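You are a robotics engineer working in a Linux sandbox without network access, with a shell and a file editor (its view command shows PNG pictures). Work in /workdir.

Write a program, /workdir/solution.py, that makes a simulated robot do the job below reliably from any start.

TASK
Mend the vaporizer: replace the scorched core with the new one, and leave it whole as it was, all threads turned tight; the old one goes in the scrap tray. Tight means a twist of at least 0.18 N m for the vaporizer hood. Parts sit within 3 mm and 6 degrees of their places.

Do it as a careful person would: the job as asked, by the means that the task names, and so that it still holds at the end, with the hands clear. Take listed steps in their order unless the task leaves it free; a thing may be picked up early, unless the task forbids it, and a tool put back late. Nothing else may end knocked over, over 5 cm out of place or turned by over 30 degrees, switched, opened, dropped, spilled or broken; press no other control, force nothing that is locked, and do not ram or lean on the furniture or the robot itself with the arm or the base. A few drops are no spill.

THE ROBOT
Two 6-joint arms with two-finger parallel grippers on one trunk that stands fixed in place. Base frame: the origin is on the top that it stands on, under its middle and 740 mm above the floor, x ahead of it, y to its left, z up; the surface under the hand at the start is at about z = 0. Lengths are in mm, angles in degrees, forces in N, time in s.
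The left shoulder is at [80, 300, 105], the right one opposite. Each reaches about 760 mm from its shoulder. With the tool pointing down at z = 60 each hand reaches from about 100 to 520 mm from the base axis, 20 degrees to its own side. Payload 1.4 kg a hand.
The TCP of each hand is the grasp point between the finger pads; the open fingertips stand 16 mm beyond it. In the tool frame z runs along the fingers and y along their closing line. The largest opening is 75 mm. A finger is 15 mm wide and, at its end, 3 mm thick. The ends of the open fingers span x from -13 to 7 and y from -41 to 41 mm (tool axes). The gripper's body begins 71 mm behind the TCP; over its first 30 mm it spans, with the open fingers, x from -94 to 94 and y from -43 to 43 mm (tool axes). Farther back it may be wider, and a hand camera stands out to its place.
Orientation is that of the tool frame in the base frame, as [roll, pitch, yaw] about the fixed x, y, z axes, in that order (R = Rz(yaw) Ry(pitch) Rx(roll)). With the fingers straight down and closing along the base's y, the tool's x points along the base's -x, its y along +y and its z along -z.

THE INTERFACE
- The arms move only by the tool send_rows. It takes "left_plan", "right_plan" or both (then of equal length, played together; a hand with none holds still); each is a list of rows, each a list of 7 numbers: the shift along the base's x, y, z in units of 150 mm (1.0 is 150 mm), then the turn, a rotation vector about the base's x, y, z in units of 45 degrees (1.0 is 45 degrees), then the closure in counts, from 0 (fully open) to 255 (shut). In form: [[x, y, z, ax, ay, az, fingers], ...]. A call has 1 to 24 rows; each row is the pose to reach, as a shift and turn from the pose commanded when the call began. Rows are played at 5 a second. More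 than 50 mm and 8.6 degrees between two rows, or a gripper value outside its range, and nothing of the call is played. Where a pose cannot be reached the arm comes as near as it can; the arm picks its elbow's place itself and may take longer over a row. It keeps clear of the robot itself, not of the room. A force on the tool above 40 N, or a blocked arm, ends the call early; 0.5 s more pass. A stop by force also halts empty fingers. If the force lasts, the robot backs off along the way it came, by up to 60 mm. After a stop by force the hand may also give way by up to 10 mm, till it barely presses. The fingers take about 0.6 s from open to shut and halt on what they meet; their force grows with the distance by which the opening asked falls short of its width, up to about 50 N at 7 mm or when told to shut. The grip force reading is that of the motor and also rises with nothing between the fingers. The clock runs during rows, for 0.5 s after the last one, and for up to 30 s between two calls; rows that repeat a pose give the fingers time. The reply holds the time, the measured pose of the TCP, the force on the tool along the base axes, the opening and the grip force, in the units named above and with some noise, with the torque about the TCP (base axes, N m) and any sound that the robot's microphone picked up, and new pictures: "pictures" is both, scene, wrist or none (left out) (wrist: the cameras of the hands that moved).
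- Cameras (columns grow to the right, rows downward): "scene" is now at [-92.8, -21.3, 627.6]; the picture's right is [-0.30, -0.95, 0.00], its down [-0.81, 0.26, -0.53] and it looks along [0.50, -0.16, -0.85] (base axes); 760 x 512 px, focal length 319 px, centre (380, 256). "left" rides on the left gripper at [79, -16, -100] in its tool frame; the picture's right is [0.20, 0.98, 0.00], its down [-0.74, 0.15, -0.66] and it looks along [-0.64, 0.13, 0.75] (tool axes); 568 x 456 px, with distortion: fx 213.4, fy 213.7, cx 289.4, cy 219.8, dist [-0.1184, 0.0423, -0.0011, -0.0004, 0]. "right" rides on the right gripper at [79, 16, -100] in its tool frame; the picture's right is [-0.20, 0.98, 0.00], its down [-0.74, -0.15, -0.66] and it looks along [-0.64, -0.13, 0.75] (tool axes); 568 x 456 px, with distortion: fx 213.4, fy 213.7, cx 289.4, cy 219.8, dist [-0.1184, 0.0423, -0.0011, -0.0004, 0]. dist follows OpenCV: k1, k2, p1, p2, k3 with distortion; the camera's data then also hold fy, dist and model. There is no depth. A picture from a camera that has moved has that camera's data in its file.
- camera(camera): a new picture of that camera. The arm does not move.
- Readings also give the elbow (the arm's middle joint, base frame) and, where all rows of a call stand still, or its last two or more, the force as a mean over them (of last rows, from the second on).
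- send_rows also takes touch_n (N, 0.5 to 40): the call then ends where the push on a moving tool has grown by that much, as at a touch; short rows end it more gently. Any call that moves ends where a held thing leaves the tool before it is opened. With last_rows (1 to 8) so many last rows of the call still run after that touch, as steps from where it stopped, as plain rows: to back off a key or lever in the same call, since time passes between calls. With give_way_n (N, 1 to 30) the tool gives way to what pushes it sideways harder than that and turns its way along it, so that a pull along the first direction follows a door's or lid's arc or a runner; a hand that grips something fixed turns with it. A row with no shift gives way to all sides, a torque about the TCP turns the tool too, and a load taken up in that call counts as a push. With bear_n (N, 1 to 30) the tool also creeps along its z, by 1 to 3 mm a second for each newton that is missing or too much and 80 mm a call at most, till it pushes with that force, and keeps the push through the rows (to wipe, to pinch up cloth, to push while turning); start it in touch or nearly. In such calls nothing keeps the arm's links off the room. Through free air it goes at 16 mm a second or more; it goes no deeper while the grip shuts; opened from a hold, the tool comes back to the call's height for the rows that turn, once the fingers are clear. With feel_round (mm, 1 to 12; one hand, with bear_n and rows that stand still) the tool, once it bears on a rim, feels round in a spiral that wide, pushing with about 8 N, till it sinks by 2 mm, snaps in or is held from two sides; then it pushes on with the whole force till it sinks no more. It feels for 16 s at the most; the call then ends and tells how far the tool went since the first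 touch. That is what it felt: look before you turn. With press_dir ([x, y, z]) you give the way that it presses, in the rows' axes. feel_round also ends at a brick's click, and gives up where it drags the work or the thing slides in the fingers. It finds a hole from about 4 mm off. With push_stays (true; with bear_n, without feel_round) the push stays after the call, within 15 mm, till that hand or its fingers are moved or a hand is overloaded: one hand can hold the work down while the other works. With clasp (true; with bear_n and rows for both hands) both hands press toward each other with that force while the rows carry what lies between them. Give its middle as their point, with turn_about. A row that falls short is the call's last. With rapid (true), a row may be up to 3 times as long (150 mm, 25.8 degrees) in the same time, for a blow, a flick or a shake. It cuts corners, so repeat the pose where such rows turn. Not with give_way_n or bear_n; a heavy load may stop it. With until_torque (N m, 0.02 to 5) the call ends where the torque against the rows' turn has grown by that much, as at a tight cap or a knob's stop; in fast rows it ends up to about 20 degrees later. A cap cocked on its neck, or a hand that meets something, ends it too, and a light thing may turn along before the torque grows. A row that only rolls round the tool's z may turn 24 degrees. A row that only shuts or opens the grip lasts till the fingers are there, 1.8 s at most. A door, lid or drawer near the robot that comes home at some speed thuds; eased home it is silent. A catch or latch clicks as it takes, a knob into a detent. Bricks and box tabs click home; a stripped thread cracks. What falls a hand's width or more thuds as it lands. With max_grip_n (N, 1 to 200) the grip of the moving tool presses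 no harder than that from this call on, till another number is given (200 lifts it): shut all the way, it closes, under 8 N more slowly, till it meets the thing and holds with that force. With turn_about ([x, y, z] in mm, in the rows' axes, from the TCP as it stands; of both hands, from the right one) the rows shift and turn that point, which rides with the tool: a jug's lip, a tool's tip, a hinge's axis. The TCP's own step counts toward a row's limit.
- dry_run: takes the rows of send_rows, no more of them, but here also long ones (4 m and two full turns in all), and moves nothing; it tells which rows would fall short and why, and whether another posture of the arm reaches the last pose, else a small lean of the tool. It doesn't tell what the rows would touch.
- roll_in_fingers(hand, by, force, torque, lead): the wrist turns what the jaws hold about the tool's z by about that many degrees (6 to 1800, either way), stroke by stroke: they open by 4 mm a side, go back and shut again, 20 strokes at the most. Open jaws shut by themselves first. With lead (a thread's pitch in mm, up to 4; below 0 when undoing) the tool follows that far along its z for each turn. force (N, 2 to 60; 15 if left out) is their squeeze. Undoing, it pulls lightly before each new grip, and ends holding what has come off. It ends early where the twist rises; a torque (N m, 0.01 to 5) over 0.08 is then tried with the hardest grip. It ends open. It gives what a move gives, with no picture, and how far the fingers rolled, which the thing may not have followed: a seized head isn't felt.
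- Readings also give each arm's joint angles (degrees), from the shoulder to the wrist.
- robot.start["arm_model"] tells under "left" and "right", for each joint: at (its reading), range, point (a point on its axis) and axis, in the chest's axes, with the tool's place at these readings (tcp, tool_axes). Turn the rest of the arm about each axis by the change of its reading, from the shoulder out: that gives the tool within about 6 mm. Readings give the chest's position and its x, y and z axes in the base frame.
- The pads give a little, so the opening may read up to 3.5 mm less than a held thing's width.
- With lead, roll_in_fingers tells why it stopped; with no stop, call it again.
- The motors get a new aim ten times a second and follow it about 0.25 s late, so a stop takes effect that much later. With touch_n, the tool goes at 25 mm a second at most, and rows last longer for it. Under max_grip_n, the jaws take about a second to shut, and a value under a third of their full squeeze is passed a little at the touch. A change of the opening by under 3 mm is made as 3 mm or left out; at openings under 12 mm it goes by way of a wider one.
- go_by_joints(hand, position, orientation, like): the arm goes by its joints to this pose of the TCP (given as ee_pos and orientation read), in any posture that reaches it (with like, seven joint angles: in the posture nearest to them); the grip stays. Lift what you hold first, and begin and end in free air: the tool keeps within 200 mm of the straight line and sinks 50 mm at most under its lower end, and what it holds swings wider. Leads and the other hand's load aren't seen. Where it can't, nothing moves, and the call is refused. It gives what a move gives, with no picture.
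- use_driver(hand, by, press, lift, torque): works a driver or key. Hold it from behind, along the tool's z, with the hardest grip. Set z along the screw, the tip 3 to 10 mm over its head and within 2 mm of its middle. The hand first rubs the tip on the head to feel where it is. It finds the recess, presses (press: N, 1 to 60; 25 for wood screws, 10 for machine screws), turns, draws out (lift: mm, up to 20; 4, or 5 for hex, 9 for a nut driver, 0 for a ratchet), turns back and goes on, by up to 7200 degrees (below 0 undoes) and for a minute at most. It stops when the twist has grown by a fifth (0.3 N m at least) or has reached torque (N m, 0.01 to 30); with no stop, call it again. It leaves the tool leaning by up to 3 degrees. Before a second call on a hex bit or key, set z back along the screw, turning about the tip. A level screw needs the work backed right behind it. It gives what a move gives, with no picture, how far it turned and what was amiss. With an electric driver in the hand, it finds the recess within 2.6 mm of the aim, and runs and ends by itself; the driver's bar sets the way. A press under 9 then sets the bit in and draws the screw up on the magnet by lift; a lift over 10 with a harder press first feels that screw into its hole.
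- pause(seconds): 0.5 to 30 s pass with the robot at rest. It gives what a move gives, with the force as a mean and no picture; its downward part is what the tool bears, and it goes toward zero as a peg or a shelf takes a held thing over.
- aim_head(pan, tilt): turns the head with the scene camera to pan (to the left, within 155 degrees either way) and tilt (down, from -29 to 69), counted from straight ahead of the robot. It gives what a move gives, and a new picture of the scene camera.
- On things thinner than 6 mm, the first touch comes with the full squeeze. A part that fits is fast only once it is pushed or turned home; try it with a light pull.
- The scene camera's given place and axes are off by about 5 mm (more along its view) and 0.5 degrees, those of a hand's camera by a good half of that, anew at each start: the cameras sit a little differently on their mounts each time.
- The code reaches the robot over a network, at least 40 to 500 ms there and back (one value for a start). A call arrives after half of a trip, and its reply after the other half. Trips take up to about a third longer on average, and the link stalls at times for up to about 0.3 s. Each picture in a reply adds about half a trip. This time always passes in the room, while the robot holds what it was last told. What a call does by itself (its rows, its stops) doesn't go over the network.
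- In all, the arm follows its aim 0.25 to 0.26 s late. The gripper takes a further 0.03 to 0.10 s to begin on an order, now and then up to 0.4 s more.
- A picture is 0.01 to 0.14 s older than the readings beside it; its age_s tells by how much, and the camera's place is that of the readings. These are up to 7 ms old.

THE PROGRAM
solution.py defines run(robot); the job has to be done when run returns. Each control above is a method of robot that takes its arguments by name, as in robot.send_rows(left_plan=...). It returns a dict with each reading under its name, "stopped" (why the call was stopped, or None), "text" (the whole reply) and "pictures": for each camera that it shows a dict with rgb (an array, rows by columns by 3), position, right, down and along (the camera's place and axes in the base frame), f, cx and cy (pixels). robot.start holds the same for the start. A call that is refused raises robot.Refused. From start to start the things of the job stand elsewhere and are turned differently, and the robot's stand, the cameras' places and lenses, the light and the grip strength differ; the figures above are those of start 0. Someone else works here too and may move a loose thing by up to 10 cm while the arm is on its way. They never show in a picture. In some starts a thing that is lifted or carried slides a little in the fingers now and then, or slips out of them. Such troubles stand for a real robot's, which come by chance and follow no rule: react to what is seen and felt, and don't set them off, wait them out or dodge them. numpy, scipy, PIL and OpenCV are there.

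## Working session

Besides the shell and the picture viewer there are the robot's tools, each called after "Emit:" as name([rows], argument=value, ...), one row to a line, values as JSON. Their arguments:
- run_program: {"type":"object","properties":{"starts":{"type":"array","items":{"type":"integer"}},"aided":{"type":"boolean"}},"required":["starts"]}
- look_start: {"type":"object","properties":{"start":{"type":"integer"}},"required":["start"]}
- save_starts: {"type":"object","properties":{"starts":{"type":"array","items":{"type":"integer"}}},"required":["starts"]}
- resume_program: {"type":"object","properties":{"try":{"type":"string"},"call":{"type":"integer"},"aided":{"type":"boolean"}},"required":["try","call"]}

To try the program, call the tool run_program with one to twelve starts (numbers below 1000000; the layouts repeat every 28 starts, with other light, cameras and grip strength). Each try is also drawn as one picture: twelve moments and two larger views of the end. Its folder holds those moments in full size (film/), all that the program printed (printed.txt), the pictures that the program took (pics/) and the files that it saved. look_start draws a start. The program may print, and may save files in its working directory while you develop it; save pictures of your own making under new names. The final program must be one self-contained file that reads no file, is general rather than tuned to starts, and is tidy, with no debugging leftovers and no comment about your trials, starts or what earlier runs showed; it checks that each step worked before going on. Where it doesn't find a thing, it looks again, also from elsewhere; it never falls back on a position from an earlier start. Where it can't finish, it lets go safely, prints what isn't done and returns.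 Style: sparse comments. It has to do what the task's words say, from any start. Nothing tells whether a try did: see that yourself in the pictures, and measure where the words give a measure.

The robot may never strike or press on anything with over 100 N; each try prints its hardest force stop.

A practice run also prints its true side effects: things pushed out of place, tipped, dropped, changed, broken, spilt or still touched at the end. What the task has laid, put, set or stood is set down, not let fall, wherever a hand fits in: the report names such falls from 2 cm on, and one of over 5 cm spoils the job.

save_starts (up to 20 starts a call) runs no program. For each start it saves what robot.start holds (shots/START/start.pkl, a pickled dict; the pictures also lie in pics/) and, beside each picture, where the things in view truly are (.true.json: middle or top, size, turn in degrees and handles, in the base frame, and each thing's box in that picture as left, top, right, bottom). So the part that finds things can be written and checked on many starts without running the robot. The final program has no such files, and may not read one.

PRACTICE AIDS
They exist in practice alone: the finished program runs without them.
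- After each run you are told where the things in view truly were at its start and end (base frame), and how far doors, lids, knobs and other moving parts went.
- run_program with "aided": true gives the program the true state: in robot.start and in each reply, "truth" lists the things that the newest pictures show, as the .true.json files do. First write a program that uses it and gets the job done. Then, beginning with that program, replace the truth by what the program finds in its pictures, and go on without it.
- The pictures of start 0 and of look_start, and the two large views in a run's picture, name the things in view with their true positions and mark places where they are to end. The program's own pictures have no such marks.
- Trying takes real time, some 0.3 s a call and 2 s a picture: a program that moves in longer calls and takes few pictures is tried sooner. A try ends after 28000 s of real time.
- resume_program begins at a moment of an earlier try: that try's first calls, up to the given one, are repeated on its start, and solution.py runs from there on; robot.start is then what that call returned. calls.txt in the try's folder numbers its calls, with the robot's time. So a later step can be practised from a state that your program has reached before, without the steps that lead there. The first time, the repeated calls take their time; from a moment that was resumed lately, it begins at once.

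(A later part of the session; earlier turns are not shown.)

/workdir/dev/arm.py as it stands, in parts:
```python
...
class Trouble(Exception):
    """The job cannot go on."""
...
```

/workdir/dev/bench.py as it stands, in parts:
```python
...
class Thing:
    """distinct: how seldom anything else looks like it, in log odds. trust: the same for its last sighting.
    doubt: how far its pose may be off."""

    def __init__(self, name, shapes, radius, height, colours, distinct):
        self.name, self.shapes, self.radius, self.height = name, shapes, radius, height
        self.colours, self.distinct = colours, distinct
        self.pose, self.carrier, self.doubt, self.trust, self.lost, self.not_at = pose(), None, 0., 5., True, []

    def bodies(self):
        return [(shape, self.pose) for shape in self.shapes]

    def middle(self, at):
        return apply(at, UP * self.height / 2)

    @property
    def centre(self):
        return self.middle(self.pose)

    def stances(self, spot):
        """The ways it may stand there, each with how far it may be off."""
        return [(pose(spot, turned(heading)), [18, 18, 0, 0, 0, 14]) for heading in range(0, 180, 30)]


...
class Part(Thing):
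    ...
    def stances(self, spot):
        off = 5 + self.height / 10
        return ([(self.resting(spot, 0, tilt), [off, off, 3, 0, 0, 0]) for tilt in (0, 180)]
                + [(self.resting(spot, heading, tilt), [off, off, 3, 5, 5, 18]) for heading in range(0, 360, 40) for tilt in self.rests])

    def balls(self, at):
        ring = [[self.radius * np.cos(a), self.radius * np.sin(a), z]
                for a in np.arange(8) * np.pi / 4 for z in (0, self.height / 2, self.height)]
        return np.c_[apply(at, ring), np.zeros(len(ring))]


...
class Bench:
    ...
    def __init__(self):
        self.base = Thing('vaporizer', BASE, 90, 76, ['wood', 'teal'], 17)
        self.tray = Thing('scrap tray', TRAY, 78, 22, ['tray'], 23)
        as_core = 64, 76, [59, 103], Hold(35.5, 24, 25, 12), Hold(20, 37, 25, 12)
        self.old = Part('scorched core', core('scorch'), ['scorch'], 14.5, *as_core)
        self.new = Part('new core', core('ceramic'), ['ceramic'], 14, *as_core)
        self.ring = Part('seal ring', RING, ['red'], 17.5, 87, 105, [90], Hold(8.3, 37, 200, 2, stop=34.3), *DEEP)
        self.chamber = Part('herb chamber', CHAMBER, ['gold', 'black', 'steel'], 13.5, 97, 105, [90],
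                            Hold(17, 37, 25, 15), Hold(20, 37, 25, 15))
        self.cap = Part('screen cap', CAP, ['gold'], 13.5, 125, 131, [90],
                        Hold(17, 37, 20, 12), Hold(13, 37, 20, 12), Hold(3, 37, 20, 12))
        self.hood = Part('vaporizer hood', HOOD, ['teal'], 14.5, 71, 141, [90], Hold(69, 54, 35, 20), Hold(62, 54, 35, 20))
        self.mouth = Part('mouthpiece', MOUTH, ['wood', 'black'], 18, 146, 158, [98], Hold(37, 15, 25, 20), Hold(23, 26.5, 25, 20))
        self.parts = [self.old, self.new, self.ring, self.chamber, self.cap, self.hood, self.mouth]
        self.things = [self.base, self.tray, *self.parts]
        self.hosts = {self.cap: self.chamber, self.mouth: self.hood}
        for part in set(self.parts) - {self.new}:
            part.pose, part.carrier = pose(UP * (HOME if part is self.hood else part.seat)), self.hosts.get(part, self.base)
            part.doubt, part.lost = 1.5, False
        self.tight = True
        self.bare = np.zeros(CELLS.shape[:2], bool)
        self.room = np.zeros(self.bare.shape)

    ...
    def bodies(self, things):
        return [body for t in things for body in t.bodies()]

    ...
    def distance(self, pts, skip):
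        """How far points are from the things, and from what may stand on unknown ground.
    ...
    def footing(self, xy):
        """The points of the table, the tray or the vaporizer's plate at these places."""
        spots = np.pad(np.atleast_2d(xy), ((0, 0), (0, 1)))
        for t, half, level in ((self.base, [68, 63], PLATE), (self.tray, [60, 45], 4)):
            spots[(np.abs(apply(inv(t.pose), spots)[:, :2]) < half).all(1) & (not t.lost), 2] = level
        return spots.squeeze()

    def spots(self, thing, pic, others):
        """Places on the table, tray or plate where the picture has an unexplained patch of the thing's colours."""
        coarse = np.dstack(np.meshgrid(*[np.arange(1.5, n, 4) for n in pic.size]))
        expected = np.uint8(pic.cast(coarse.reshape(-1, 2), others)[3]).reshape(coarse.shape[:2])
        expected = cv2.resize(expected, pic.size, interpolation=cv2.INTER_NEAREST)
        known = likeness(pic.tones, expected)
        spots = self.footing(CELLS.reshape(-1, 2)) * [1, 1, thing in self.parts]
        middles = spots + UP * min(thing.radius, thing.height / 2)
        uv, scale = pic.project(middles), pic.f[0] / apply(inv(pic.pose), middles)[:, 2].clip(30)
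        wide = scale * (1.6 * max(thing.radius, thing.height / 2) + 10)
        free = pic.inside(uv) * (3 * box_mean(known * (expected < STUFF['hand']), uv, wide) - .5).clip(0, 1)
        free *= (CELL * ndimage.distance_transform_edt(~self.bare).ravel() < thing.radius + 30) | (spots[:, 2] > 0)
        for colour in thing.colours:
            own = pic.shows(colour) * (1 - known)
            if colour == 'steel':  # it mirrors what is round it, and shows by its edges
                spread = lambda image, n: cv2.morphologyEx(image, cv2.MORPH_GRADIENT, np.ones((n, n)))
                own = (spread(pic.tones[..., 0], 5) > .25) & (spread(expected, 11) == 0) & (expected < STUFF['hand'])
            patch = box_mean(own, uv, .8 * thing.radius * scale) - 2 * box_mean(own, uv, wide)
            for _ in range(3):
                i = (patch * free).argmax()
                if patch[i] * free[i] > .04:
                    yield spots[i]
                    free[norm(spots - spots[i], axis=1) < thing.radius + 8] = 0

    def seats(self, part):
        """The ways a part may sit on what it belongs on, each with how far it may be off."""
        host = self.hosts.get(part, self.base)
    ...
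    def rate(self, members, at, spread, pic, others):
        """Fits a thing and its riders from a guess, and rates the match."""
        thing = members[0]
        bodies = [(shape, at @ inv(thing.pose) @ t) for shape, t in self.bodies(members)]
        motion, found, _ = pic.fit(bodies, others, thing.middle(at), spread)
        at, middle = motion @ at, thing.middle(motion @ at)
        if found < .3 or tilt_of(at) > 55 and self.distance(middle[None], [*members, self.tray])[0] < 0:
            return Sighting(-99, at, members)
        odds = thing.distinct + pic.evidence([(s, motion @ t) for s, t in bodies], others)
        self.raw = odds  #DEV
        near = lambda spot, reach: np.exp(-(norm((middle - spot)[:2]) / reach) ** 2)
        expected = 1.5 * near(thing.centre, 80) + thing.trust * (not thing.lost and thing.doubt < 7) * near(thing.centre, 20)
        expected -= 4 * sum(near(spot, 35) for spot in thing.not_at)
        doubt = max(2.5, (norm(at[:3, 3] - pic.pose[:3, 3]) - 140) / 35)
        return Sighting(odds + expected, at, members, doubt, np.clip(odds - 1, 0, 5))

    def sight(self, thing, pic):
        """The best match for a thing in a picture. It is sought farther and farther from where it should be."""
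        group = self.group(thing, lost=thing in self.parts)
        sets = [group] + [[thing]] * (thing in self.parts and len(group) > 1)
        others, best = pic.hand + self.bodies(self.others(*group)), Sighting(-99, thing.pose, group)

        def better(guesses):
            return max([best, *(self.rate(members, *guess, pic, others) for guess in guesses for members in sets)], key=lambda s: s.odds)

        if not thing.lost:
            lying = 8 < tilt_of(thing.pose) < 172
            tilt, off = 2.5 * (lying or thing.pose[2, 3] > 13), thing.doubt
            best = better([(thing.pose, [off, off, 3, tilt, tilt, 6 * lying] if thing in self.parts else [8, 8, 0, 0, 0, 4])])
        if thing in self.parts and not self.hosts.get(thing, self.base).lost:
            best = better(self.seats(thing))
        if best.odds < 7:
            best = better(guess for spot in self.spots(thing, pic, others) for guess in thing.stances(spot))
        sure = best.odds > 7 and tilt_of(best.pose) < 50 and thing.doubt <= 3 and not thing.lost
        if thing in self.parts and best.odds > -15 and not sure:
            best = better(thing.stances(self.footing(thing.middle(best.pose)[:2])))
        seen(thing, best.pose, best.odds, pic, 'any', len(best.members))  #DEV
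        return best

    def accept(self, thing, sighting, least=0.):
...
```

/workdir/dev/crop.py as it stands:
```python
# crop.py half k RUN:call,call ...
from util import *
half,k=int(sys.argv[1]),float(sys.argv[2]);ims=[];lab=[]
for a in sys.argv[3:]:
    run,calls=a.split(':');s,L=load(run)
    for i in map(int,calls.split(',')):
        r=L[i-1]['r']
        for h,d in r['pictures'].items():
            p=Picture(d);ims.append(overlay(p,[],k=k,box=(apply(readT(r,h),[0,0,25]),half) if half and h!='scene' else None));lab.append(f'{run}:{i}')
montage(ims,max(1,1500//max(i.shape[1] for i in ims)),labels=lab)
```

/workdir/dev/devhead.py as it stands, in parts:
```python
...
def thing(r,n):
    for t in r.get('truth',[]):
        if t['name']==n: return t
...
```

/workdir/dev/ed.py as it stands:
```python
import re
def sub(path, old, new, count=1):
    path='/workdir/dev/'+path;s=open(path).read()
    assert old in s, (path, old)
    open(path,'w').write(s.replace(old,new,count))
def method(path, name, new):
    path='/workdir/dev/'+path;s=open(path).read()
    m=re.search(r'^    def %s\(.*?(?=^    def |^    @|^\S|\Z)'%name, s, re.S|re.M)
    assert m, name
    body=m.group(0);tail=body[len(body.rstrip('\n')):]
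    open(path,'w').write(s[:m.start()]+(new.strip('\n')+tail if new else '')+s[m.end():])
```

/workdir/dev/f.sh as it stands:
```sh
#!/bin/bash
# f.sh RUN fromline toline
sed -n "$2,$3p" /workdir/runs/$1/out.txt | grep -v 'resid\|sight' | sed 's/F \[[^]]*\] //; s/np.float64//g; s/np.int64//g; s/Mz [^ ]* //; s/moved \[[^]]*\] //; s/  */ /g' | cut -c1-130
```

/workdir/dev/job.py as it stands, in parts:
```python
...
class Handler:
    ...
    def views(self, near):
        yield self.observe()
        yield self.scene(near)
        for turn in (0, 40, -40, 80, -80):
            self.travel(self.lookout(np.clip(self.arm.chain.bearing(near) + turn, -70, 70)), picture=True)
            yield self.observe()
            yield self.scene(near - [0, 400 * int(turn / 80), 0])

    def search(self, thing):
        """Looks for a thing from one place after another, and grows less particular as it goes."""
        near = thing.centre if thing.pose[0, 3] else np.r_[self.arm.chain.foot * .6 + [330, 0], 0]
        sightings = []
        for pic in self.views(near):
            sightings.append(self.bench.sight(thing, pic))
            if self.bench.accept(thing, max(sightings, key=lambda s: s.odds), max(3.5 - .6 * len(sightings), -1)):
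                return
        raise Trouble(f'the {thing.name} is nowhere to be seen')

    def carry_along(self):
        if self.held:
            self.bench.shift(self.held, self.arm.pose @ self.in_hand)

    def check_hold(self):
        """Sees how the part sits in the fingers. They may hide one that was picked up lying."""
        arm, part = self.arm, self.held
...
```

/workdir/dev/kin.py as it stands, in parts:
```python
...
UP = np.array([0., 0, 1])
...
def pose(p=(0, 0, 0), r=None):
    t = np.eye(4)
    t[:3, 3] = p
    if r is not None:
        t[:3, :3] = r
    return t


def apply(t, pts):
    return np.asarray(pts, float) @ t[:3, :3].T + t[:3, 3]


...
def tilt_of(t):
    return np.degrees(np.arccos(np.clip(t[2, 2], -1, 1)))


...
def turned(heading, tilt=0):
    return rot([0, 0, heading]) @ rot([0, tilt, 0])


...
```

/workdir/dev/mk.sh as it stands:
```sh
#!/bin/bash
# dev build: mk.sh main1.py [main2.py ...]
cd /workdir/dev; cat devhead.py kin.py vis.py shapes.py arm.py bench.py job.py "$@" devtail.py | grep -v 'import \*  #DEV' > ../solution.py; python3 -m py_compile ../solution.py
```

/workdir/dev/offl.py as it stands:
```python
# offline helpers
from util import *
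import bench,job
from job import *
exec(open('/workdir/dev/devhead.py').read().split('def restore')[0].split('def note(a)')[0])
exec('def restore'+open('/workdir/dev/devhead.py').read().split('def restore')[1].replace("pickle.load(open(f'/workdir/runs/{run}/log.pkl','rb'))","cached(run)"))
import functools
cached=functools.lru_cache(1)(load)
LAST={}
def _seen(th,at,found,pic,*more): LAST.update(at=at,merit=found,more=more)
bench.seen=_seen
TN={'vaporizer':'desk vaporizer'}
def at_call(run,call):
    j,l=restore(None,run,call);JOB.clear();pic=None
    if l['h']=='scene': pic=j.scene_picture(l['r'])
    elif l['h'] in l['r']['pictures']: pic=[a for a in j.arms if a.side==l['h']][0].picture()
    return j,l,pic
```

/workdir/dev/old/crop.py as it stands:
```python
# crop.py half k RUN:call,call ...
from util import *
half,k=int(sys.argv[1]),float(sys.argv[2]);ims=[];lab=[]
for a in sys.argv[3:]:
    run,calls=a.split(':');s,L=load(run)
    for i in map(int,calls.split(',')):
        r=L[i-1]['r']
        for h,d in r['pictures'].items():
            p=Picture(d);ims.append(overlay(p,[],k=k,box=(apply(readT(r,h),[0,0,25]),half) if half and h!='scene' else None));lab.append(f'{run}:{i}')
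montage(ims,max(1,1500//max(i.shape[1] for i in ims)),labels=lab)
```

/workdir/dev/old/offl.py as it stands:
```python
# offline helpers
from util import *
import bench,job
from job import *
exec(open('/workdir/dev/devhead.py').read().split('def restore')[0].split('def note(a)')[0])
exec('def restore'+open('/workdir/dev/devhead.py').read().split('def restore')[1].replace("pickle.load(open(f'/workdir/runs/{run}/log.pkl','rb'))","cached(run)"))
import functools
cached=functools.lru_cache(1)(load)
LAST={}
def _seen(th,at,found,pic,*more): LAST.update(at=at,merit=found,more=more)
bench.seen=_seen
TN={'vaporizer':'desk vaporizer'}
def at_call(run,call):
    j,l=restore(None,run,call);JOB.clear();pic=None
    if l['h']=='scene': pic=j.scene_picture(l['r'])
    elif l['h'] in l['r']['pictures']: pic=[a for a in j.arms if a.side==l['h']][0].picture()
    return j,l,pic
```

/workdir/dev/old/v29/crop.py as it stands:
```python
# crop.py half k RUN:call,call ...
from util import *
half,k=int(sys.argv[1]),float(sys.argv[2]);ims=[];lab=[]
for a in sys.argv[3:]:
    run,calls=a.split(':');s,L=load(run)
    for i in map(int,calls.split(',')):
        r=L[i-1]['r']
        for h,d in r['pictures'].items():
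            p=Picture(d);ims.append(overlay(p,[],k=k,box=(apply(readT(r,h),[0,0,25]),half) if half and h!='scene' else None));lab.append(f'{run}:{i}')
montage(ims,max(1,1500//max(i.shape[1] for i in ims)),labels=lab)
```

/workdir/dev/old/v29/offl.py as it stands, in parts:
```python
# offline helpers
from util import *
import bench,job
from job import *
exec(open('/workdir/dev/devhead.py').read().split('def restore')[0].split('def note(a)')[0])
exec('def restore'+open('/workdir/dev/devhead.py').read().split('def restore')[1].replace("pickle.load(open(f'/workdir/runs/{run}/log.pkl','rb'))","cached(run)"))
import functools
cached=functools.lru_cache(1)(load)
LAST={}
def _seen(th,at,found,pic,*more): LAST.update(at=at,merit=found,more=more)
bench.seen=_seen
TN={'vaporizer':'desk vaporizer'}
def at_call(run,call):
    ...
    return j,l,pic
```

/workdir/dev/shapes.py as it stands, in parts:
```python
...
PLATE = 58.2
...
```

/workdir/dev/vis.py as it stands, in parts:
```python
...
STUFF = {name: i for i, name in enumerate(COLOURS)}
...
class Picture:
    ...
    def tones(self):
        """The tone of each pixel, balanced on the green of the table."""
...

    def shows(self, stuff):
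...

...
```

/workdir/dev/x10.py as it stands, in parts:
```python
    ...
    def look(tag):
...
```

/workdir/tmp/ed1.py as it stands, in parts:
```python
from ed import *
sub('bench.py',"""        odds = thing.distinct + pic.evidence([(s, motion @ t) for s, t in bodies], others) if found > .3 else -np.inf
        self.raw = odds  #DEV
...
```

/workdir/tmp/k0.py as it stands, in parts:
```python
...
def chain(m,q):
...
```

```bash
cd /workdir/dev; ./f.sh 036_start217 210 262 | grep -v travel; echo; ./f.sh 036_start169 370 400 | grep -v travel; ./f.sh 036_start168 385 415 | grep -v travel
```

```text
DROP core seat [ 74. 123. 100.]
101 core>seat [241.4 273.1 128.5] lag [ 1.9 -0.6 0.6 -0.1] w 10.0 0.0
MISHAP injected
102 core>seat [241.7 273. 128.4] lag [ 0.3 -0.3 -0.1 -0.1] w 0.0 33.2
103 core>seat [241.8 273. 128.5] lag [ 0.4 -0.3 -0.1 -0.1] w 44.5 0.0
104 core>seat [243.4 272.5 158.7] lag [ 0.7 -0.3 -1. -0.3] w 44.5 0.0
 fit new core 0.79 any 1 [284.2 208.6 19.3] tilt 57.9 ERR [ 43.2 -20.4 -58.7] ttilt 0
105 scene
 fit new core -3.5 any 1 [ 586.4 -264.2 18.6] tilt 58.8 ERR [ 345.4 -493.2 -59.4] ttilt 0
106 core>seat [282.8 267.6 256.2] lag [ 0.1 1.2 -5.3 0.3] w 44.5 0.1
 fit new core -8.24 any 1 [ 581.2 -259.8 19.6] tilt 55.4 ERR [ 340.2 -488.8 -58.4] ttilt 0
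107 scene
 fit new core -3.51 any 1 [ 585.7 -264.7 18.7] tilt 57.9 ERR [ 344.7 -493.7 -59.3] ttilt 0
108 core>seat [252.6 415.3 260.1] lag [ 3.3 -2.6 -0.1 -0.6] w 44.5 0.1
 fit new core -7.43 any 1 [410.7 435.7 20.1] tilt 59.0 ERR [169.7 206.7 -57.9] ttilt 0
109 core>seat [281.9 206.3 89.8] lag [-1.1 -0. 3. -0.1] w 44.5 0.1
 fit new core -7.47 any 1 [412.1 430. 17.9] tilt 101.8 ERR [171.1 201. -60.1] ttilt 0
 fit new core -7.47 any 1 [412.1 430. 17.9] tilt 101.8 ERR [171.1 201. -60.1] ttilt 0
110 scene
 fit new core -2.38 any 1 [ 585.5 -264.7 19.9] tilt 58.8 ERR [ 344.5 -493.7 -58.1] ttilt 0
111 core>seat [267.6 215.2 255.9] lag [ 0.5 0.4 -0.5 0.3] w 44.5 0.1
 fit new core -8.86 any 1 [ 670.4 -425.3 20.4] tilt 60.8 ERR [ 429.4 -654.3 -57.6] ttilt 0
112 scene
 fit new core -2.53 any 1 [ 589.7 -265.4 17.9] tilt 58.4 ERR [ 348.7 -494.4 -60.1] ttilt 0
113 core>seat [276.7 367.2 256.2] lag [ 2.9 -1.9 -1.6 -0.6] w 44.5 0.0
 fit new core -6.82 any 1 [377.4 313.5 21.1] tilt 58.1 ERR [136.4 84.5 -56.9] ttilt 0
114 scene
 fit new core -1.99 any 1 [ 588.9 -266.1 17.9] tilt 58.2 ERR [ 347.9 -495.1 -60.1] ttilt 0
115 core>seat [164.9 106.1 256.1] lag [2.3 2.5 0.9 0.6] w 44.5 0.1
 fit new core -8.47 any 1 [ 650.7 -430.3 20.4] tilt 60.3 ERR [ 409.7 -659.3 -57.6] ttilt 0
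116 scene
 fit new core -3.33 any 1 [ 590.9 -263.9 18.1] tilt 59.9 ERR [ 349.9 -492.9 -59.9] ttilt 0
117 core>seat [180.1 492.6 257.5] lag [-0.3 0.1 -1.5 -0.2] w 44.5 0.0
 fit new core -99 any 1 [284.2 208.6 19.3] tilt 57.9 ERR [ 43.2 -20.4 -58.7] ttilt 0
118 scene
 fit new core -2.38 any 1 [ 587. -267.9 19.8] tilt 59.4 ERR [ 346. -496.9 -58.2] ttilt 0

164 scene
 fit screen cap -8.53 any 1 [ 213.9 -123.7 18.5] tilt 86.5 ERR [-153.1 250.3 -2.5] ttilt 142
165 cap>seat [137.4 -91.3 257.9] lag [ 0.7 -1.1 -1.8 0.3] w 57.4 0.0
 fit screen cap -99 any 1 [ 300.7 -140.7 133.4] tilt 0.4 ERR [-66.3 233.3 112.4] ttilt 142
166 scene
 fit screen cap -99 any 1 [ 300.7 -140.7 133.4] tilt 0.4 moved [0. 0. 0.]
167 cap>seat [ 285. -324.7 253.6] lag [ 0.4 1.3 0.2 -0.4] w 57.4 0.1
 fit screen cap -8.44 any 1 [ 371.9 -375.1 21.9] tilt 90.1 ERR [ 4.9 -1.1 0.9] ttilt 142
168 scene
 fit screen cap -9.31 any 1 [ 212.7 -125.5 18.4] tilt 89.8 ERR [-154.3 248.5 -2.6] ttilt 142
169 cap>seat [135.5 -90.4 259.5] lag [-0.6 -0.5 -0.2 0.3] w 57.4 0.1
 fit screen cap -99 any 1 [ 300.7 -140.7 133.4] tilt 0.4 ERR [-66.3 233.3 112.4] ttilt 142
170 scene
 fit screen cap -99 any 1 [ 300.7 -140.7 133.4] tilt 0.4 moved [0. 0. 0.]
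171 cap>seat [ 215.4 -461.3 251.6] lag [-0.1 3. -1.7 -0.3] w 57.4 0.1
 fit screen cap -10.96 any 1 [ 361.9 -380. 20.7] tilt 88.5 ERR [-5.1 -6. -0.3] ttilt 142
172 scene
 fit screen cap -99 any 1 [ 300.7 -140.7 133.4] tilt 0.4 ERR [-66.3 233.3 112.4] ttilt 142
Traceback (most recent call last):
 File "solution.py", line 1813, in run
 job.mend(steps)
 ~~~~~~~~^^^^^^^
 File "solution.py", line 1799, in mend
178 mouthpiece>aside [136.6 -88.8 254.6] lag [-1.7 0.5 -3.3 0.5] w 35.4 0.0
 fit mouthpiece -6.47 any 1 [332.6 433.5 10.2] tilt 97.9 ERR [26.6 27.5 -0.8] ttilt 100
179 scene
 fit mouthpiece -3.64 any 1 [301.9 419. 13.4] tilt 97.3 ERR [-4.1 13. 2.4] ttilt 100
180 mouthpiece>aside [ 250.2 -182.1 257.9] lag [-1.2 1.2 -3. 0.3] w 35.4 0.1
 fit mouthpiece -5.86 any 1 [305.6 397.2 14. ] tilt 95.3 ERR [-0.4 -8.8 3. ] ttilt 100
181 scene
 fit mouthpiece -3.73 any 1 [302.6 419.4 12.7] tilt 98.1 ERR [-3.4 13.4 1.7] ttilt 100
182 mouthpiece>aside [137.6 -87.2 254.5] lag [ 1.2 0.6 0.7 -0.3] w 35.4 0.2
 fit mouthpiece -7.97 any 1 [317.9 424.1 10.4] tilt 95.4 ERR [11.9 18.1 -0.6] ttilt 100
183 scene
 fit mouthpiece -2.3 any 1 [338.8 -28.1 12.8] tilt 96.0 ERR [ 32.8 -434.1 1.8] ttilt 100
184 mouthpiece>aside [ 280.5 -334.6 256.9] lag [ 0.2 -0.4 -3.3 0.2] w 35.4 0.0
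 fit mouthpiece -6.02 any 1 [ 456. -435.2 16.5] tilt 98.0 ERR [ 150. -841.2 5.5] ttilt 100
185 scene
 fit mouthpiece -3.42 any 1 [299.6 421.6 13.9] tilt 97.5 ERR [-6.4 15.6 2.9] ttilt 100
Traceback (most recent call last):
 File "solution.py", line 1813, in run
 job.mend(steps)
 ~~~~~~~~^^^^^^^
 File "solution.py", line 1799, in mend
 self.bring(*steps[0])
 ~~~~~~~~~~^^^^^^^^^^^
 File "solution.py", line 1626, in bring
 part.checked = self.advance(part, goal)
```

```bash
cd /workdir/dev; cat > /tmp/e.py <<'E'
from ed import *
method('job.py','search','''
    def search(self, thing):
        """Looks for a thing from one place after another, and grows less particular as it goes.
        In the end, a poor match that is within reach is worth a closer look."""
        near = thing.centre if thing.pose[0, 3] else np.r_[self.arm.chain.foot * .6 + [330, 0], 0]
        sightings = []
        for pic in self.views(near):
            sightings.append(self.bench.sight(thing, pic))
            if self.bench.accept(thing, max(sightings, key=lambda s: s.odds), max(3.5 - .6 * len(sightings), -1)):
                return
        places = np.array([thing.middle(s.pose)[:2] for s in sightings])
        odds = [s.odds for s in sightings] + (cdist(places, places) < 30).sum(1).clip(0, 4)
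        odds -= 20 * (cdist(places, [arm.chain.foot for arm in self.arms]).min(1) > 530)
        if len(thing.not_at) > 3 or not self.bench.accept(thing, sightings[odds.argmax()], -13 if thing in self.bench.parts else -5):
            raise Trouble(f'the {thing.name} is nowhere to be seen')
''')
sub('bench.py',"""            own = pic.shows(colour) * (1 - known)
            if colour == 'steel':  # it mirrors what is round it, and shows by its edges
                spread = lambda image, n: cv2.morphologyEx(image, cv2.MORPH_GRADIENT, np.ones((n, n)))
                own = (spread(pic.tones[..., 0], 5) > .25) & (spread(expected, 11) == 0) & (expected < STUFF['hand'])
""","""            own = pic.shows(colour) * (1 - known) if colour else edges
""")
sub('bench.py',"""        for colour in thing.colours:
""","""        spread = lambda image, n: cv2.morphologyEx(image, cv2.MORPH_GRADIENT, np.ones((n, n)))
        edges = (spread(pic.tones[..., 0], 5) > .25) & (spread(expected, 11) == 0) & (expected < STUFF['hand'])
        for colour in thing.colours:
""")
sub('bench.py',"['gold', 'black', 'steel']","['gold', 'black', None]")
sub('bench.py',"['ceramic'], 14","['ceramic', None], 14")
sub('bench.py','''    """distinct: how seldom anything else looks like it, in log odds. trust: the same for its last sighting.
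''','''    """colours: what it is sought by; None stands for its edges, if it may have the colour of what is round it.
    distinct: how seldom anything else looks like it, in log odds. trust: the same for its last sighting.
''')
sub('bench.py',"""    def balls(self, at):
        ring""","""    def leanings(self, middle):
        \"\"\"The ways it may be propped against something.\"\"\"
        return [(pose(middle, turned(heading, tilt)) @ pose(-UP * self.height / 2), [6, 6, 5, 12, 12, 12])
                for heading in range(0, 360, 45) for tilt in (25, 55, 125, 155)]

    def balls(self, at):
        ring""")
sub('bench.py',"""            best = better(thing.stances(self.footing(thing.middle(best.pose)[:2])))
""","""            best = better(thing.stances(self.footing(thing.middle(best.pose)[:2])))
            if best.odds < 5 and best.doubt < 4:
                best = better(thing.leanings(thing.middle(best.pose)), 3)
""")
sub('bench.py',"""        def better(guesses):
            return max([best, *(self.rate(members, *guess, pic, others) for guess in guesses for members in sets)], key=lambda s: s.odds)
""","""        def better(guesses, unlikely=0):
            found = [self.rate(members, *guess, pic, others) for guess in guesses for members in sets]
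            return max([best, *(s._replace(odds=s.odds - unlikely) for s in found)], key=lambda s: s.odds)
""")
E
/workdir/py /tmp/e.py; cd ..; cat > tmp/s1.py <<'E'
from offl import *
import time
for a in sys.argv[1:]:
    run,calls,name=a.split(':')
    for call in map(int,calls.split(',')):
        j,l,pic=at_call(run,call);b=j.bench;th=getattr(b,name);t0=time.time()
        s=b.sight(th,pic);t=thing(l['r'],th.name) if 'truth' in l['r'] else None
        print(run,call,name,round(s.odds,1),th.middle(s.pose).round(),tilt_of(s.pose).round(),t and (t['centre'],t['tilt']),round(time.time()-t0,1),'s')
E
./py tmp/s1.py 036_start217:104,105,106,109,111,115:new 036_start226:73,79,87:ring; cat dev/ev.py
```

```text
036_start217 104 new 1.1 [236. 273.  79.] 180.0 ([241.0, 229.0, 78.0], 0) 6.6 s
036_start217 105 new -3.5 [ 586. -264.   19.] 59.0 ([241.0, 229.0, 78.0], 0) 3.7 s
036_start217 106 new -8.6 [477. 676.  20.] 59.0 ([241.0, 229.0, 78.0], 0) 3.4 s
036_start217 109 new -7.5 [412. 430.  18.] 102.0 ([241.0, 229.0, 78.0], 0) 3.9 s
036_start217 111 new -8.9 [ 606. -280.   19.] 105.0 ([241.0, 229.0, 78.0], 0) 3.3 s
036_start217 115 new -8.5 [ 651. -430.   20.] 60.0 ([241.0, 229.0, 78.0], 0) 4.0 s
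MOVED desk vaporizer [246.0, 272.0, 38.0] [403.0, 181.0, 38.0] -133.0 -105.0
MOVED scrap tray [339.0, -127.0, 11.0] [348.0, -134.0, 11.0] -56.0 -134.0
MOVED leaflet [515.0, 480.0, 133.0] [614.0, 415.0, 133.0] -106.0 -86.0
036_start226 73 ring -3.2 [442. 263.  18.] 86.0 ([403.0, 231.0, 72.0], 145) 2.8 s
036_start226 79 ring 7.0 [404. 232.  75.] 87.0 ([403.0, 231.0, 72.0], 145) 1.3 s
036_start226 87 ring 4.0 [403. 234.  74.] 85.0 ([403.0, 226.0, 76.0], 119) 2.5 s
from offl import *
def cases(path='cases'): return pickle.load(open(f'/workdir/tmp/{path}.pkl','rb'))
def unpack(c):
    o,th,pic=pickle.loads(zlib.decompress(c['blob']));pic.rgb=np.float32(pic.rgb);b=Bench();by={t.name:t for t in b.things}
    for t,n in zip(o.things,b.things): n.pose,n.carrier,n.doubt,n.lost=t.pose,t.carrier and by[t.carrier.name],t.doubt,t.lost
    b.bare,b.room,b.tight=o.bare,o.room*1.,o.tight
    return b,by[th.name],pic
H={t.name:t.height for t in Bench().things}
def label(c,at):
    if not c['truth']: return 0
    d=norm((apply(at,UP*H[c['name']]/2)-c['truth'][0])*[1,1,1.5]);dt=abs(tilt_of(at)-c['truth'][1])
    if c['name']=='seal ring': dt=min(dt,abs(180-tilt_of(at)-c['truth'][1]))
    return 2 if d<(26 if c['scene'] else 18) and dt<25 else 1 if d<42 else 0
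if __name__=='__main__':
    part=int(sys.argv[1]);out={}
    for i,c in enumerate(cases()):
        if i%2!=part: continue
        b,th,pic=unpack(c);S=[];rate=b.rate;t0=time.process_time()
        def r2(*a):
            s=rate(*a)
            if s.odds>-15: S.append((s.odds,b.raw,label(c,s.pose),s.pose,len(s.members),pic.signs))
            return s
        b.rate=r2;b.sight(th,pic);out[i]=(sorted(S,key=lambda s:-s[0]),time.process_time()-t0)
    pickle.dump(out,open(f'/workdir/tmp/res{part}.pkl','wb'))
```

```bash
cd /workdir; ./py dev/crop.py 0 .85 036_start217:104,106,109 036_start226:73,79 036_start169:167
```

```text
(no output)
```

View /workdir/tmp/a.png

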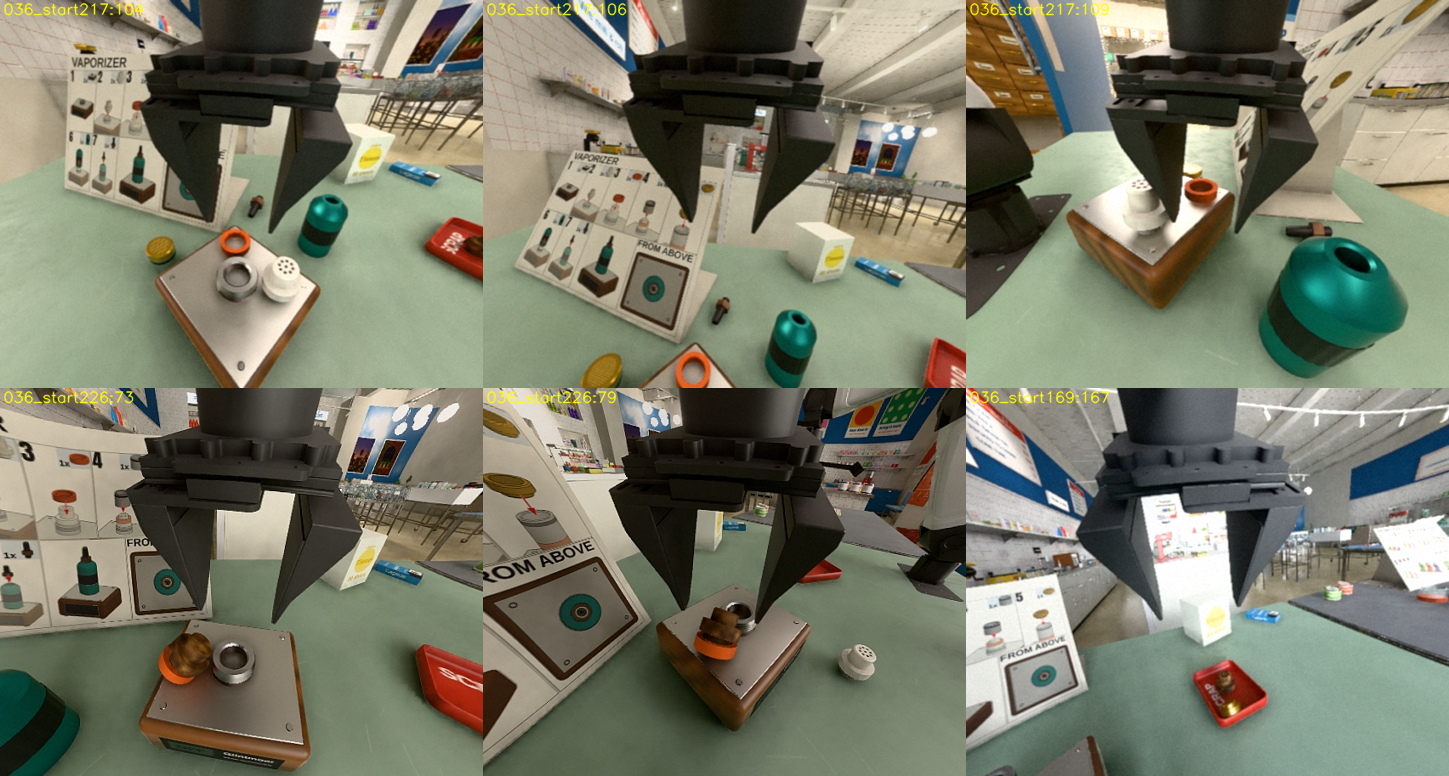

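```bash
cd /workdir; cat > tmp/s2.py <<'E'
from offl import *
for call in (104,105,109,111):
    j,l,pic=at_call('036_start217',call);b=j.bench;th=b.new
    others=pic.hand+b.bodies(b.others(th))
    print(call,[s.round() for s in b.spots(th,pic,others)])
    s=b.rate([th],pose([243,230,58.2]),[9,9,3,0,0,0],pic,others);print(s.odds,s.pose[:3,3],np.array(getattr(pic,'signs',[])))
E
./py tmp/s2.py
```

```text
104 [array([292., 198.,   0.]), array([ 596., -282.,    0.]), array([260., 222.,  58.]), array([420., 110.,   0.]), array([236., 270.,  58.]), array([332., -82.,   4.])]
3.3043024789525717 [237.01 229.2   59.75] [0.67 0.51 0.63 0.99 0.12 0.92]
105 [array([ 596., -274.,    0.]), array([516., 270.,   0.]), array([604., 358.,   0.]), array([388., 158.,   0.]), array([332., -90.,   4.]), array([412., 494.,   0.])]
1.6898201157902317 [242.65 228.48  58.31] [0.88 0.44 0.35 1.   0.04 0.83]
109 [array([508., 270.,   0.]), array([404., 438.,   0.]), array([308., 446.,   0.]), array([668., 318.,   0.]), array([444., 182.,   0.]), array([-52., 718.,   0.])]
-3.877873845137274 [237.99 228.18  59.4 ] [0.47 0.58 0.63 0.83 0.1  0.62]
111 [array([ 596., -282.,    0.]), array([ 620., -306.,    0.]), array([420., 510.,   0.]), array([396., 126.,   0.]), array([332., -74.,   4.]), array([ 580., -394.,    0.])]
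-99 [243.  230.   58.2] []
```

```bash
cd /workdir/dev; cat > /tmp/e.py <<'E'
from ed import *
sub('bench.py',"""            own = pic.shows(colour) * (1 - known) if colour else edges
""","""            own = pic.shows(colour) * (1 - known)
            if colour == 'steel':  # it mirrors what is round it, and shows by its edges
                spread = lambda image, n: cv2.morphologyEx(image, cv2.MORPH_GRADIENT, np.ones((n, n)))
                own = (spread(pic.tones[..., 0], 5) > .25) & (spread(expected, 11) == 0) & (expected < STUFF['hand'])
""")
sub('bench.py',"""        spread = lambda image, n: cv2.morphologyEx(image, cv2.MORPH_GRADIENT, np.ones((n, n)))
        edges = (spread(pic.tones[..., 0], 5) > .25) & (spread(expected, 11) == 0) & (expected < STUFF['hand'])
        for colour""","""        for colour""")
sub('bench.py',"['gold', 'black', None]","['gold', 'black', 'steel']")
sub('bench.py',"['ceramic', None], 14","['ceramic'], 14")
sub('bench.py','''    """colours: what it is sought by; None stands for its edges, if it may have the colour of what is round it.
    distinct''','''    """distinct''')
sub('bench.py',"""                    free[norm(spots - spots[i], axis=1) < thing.radius + 8] = 0
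""","""                    free[norm(spots - spots[i], axis=1) < thing.radius + 8] = 0
        if thing is self.new and norm(thing.centre[:2] - self.base.centre[:2]) < 130:  # it has the plate's colour
            yield from apply(self.base.pose, [turned(heading) @ [46, 0, PLATE] for heading in range(0, 360, 36)])
""")
sub('bench.py',"""        if found < .3 or tilt_of(at) > 55 and self.distance(middle[None], [*members, self.tray])[0] < 0:
""","""        axis = apply(at, np.outer([.3, .5, .7], UP * thing.height))
        if found < .3 or tilt_of(at) > 55 and self.distance(axis, [*members, self.tray])[0].min() < 0:
""")
E
/workdir/py /tmp/e.py; cd ..; ./py tmp/s1.py 036_start217:104,105,109:new; cd dev; ./mk.sh
```

```text
036_start217 104 new 3.3 [237. 229.  80.] 0.0 ([241.0, 229.0, 78.0], 0) 16.8 s
036_start217 105 new 1.7 [243. 228.  79.] 0.0 ([241.0, 229.0, 78.0], 0) 9.8 s
036_start217 109 new -3.8 [271. 206.  75.] 54.0 ([241.0, 229.0, 78.0], 0) 13.6 s
```

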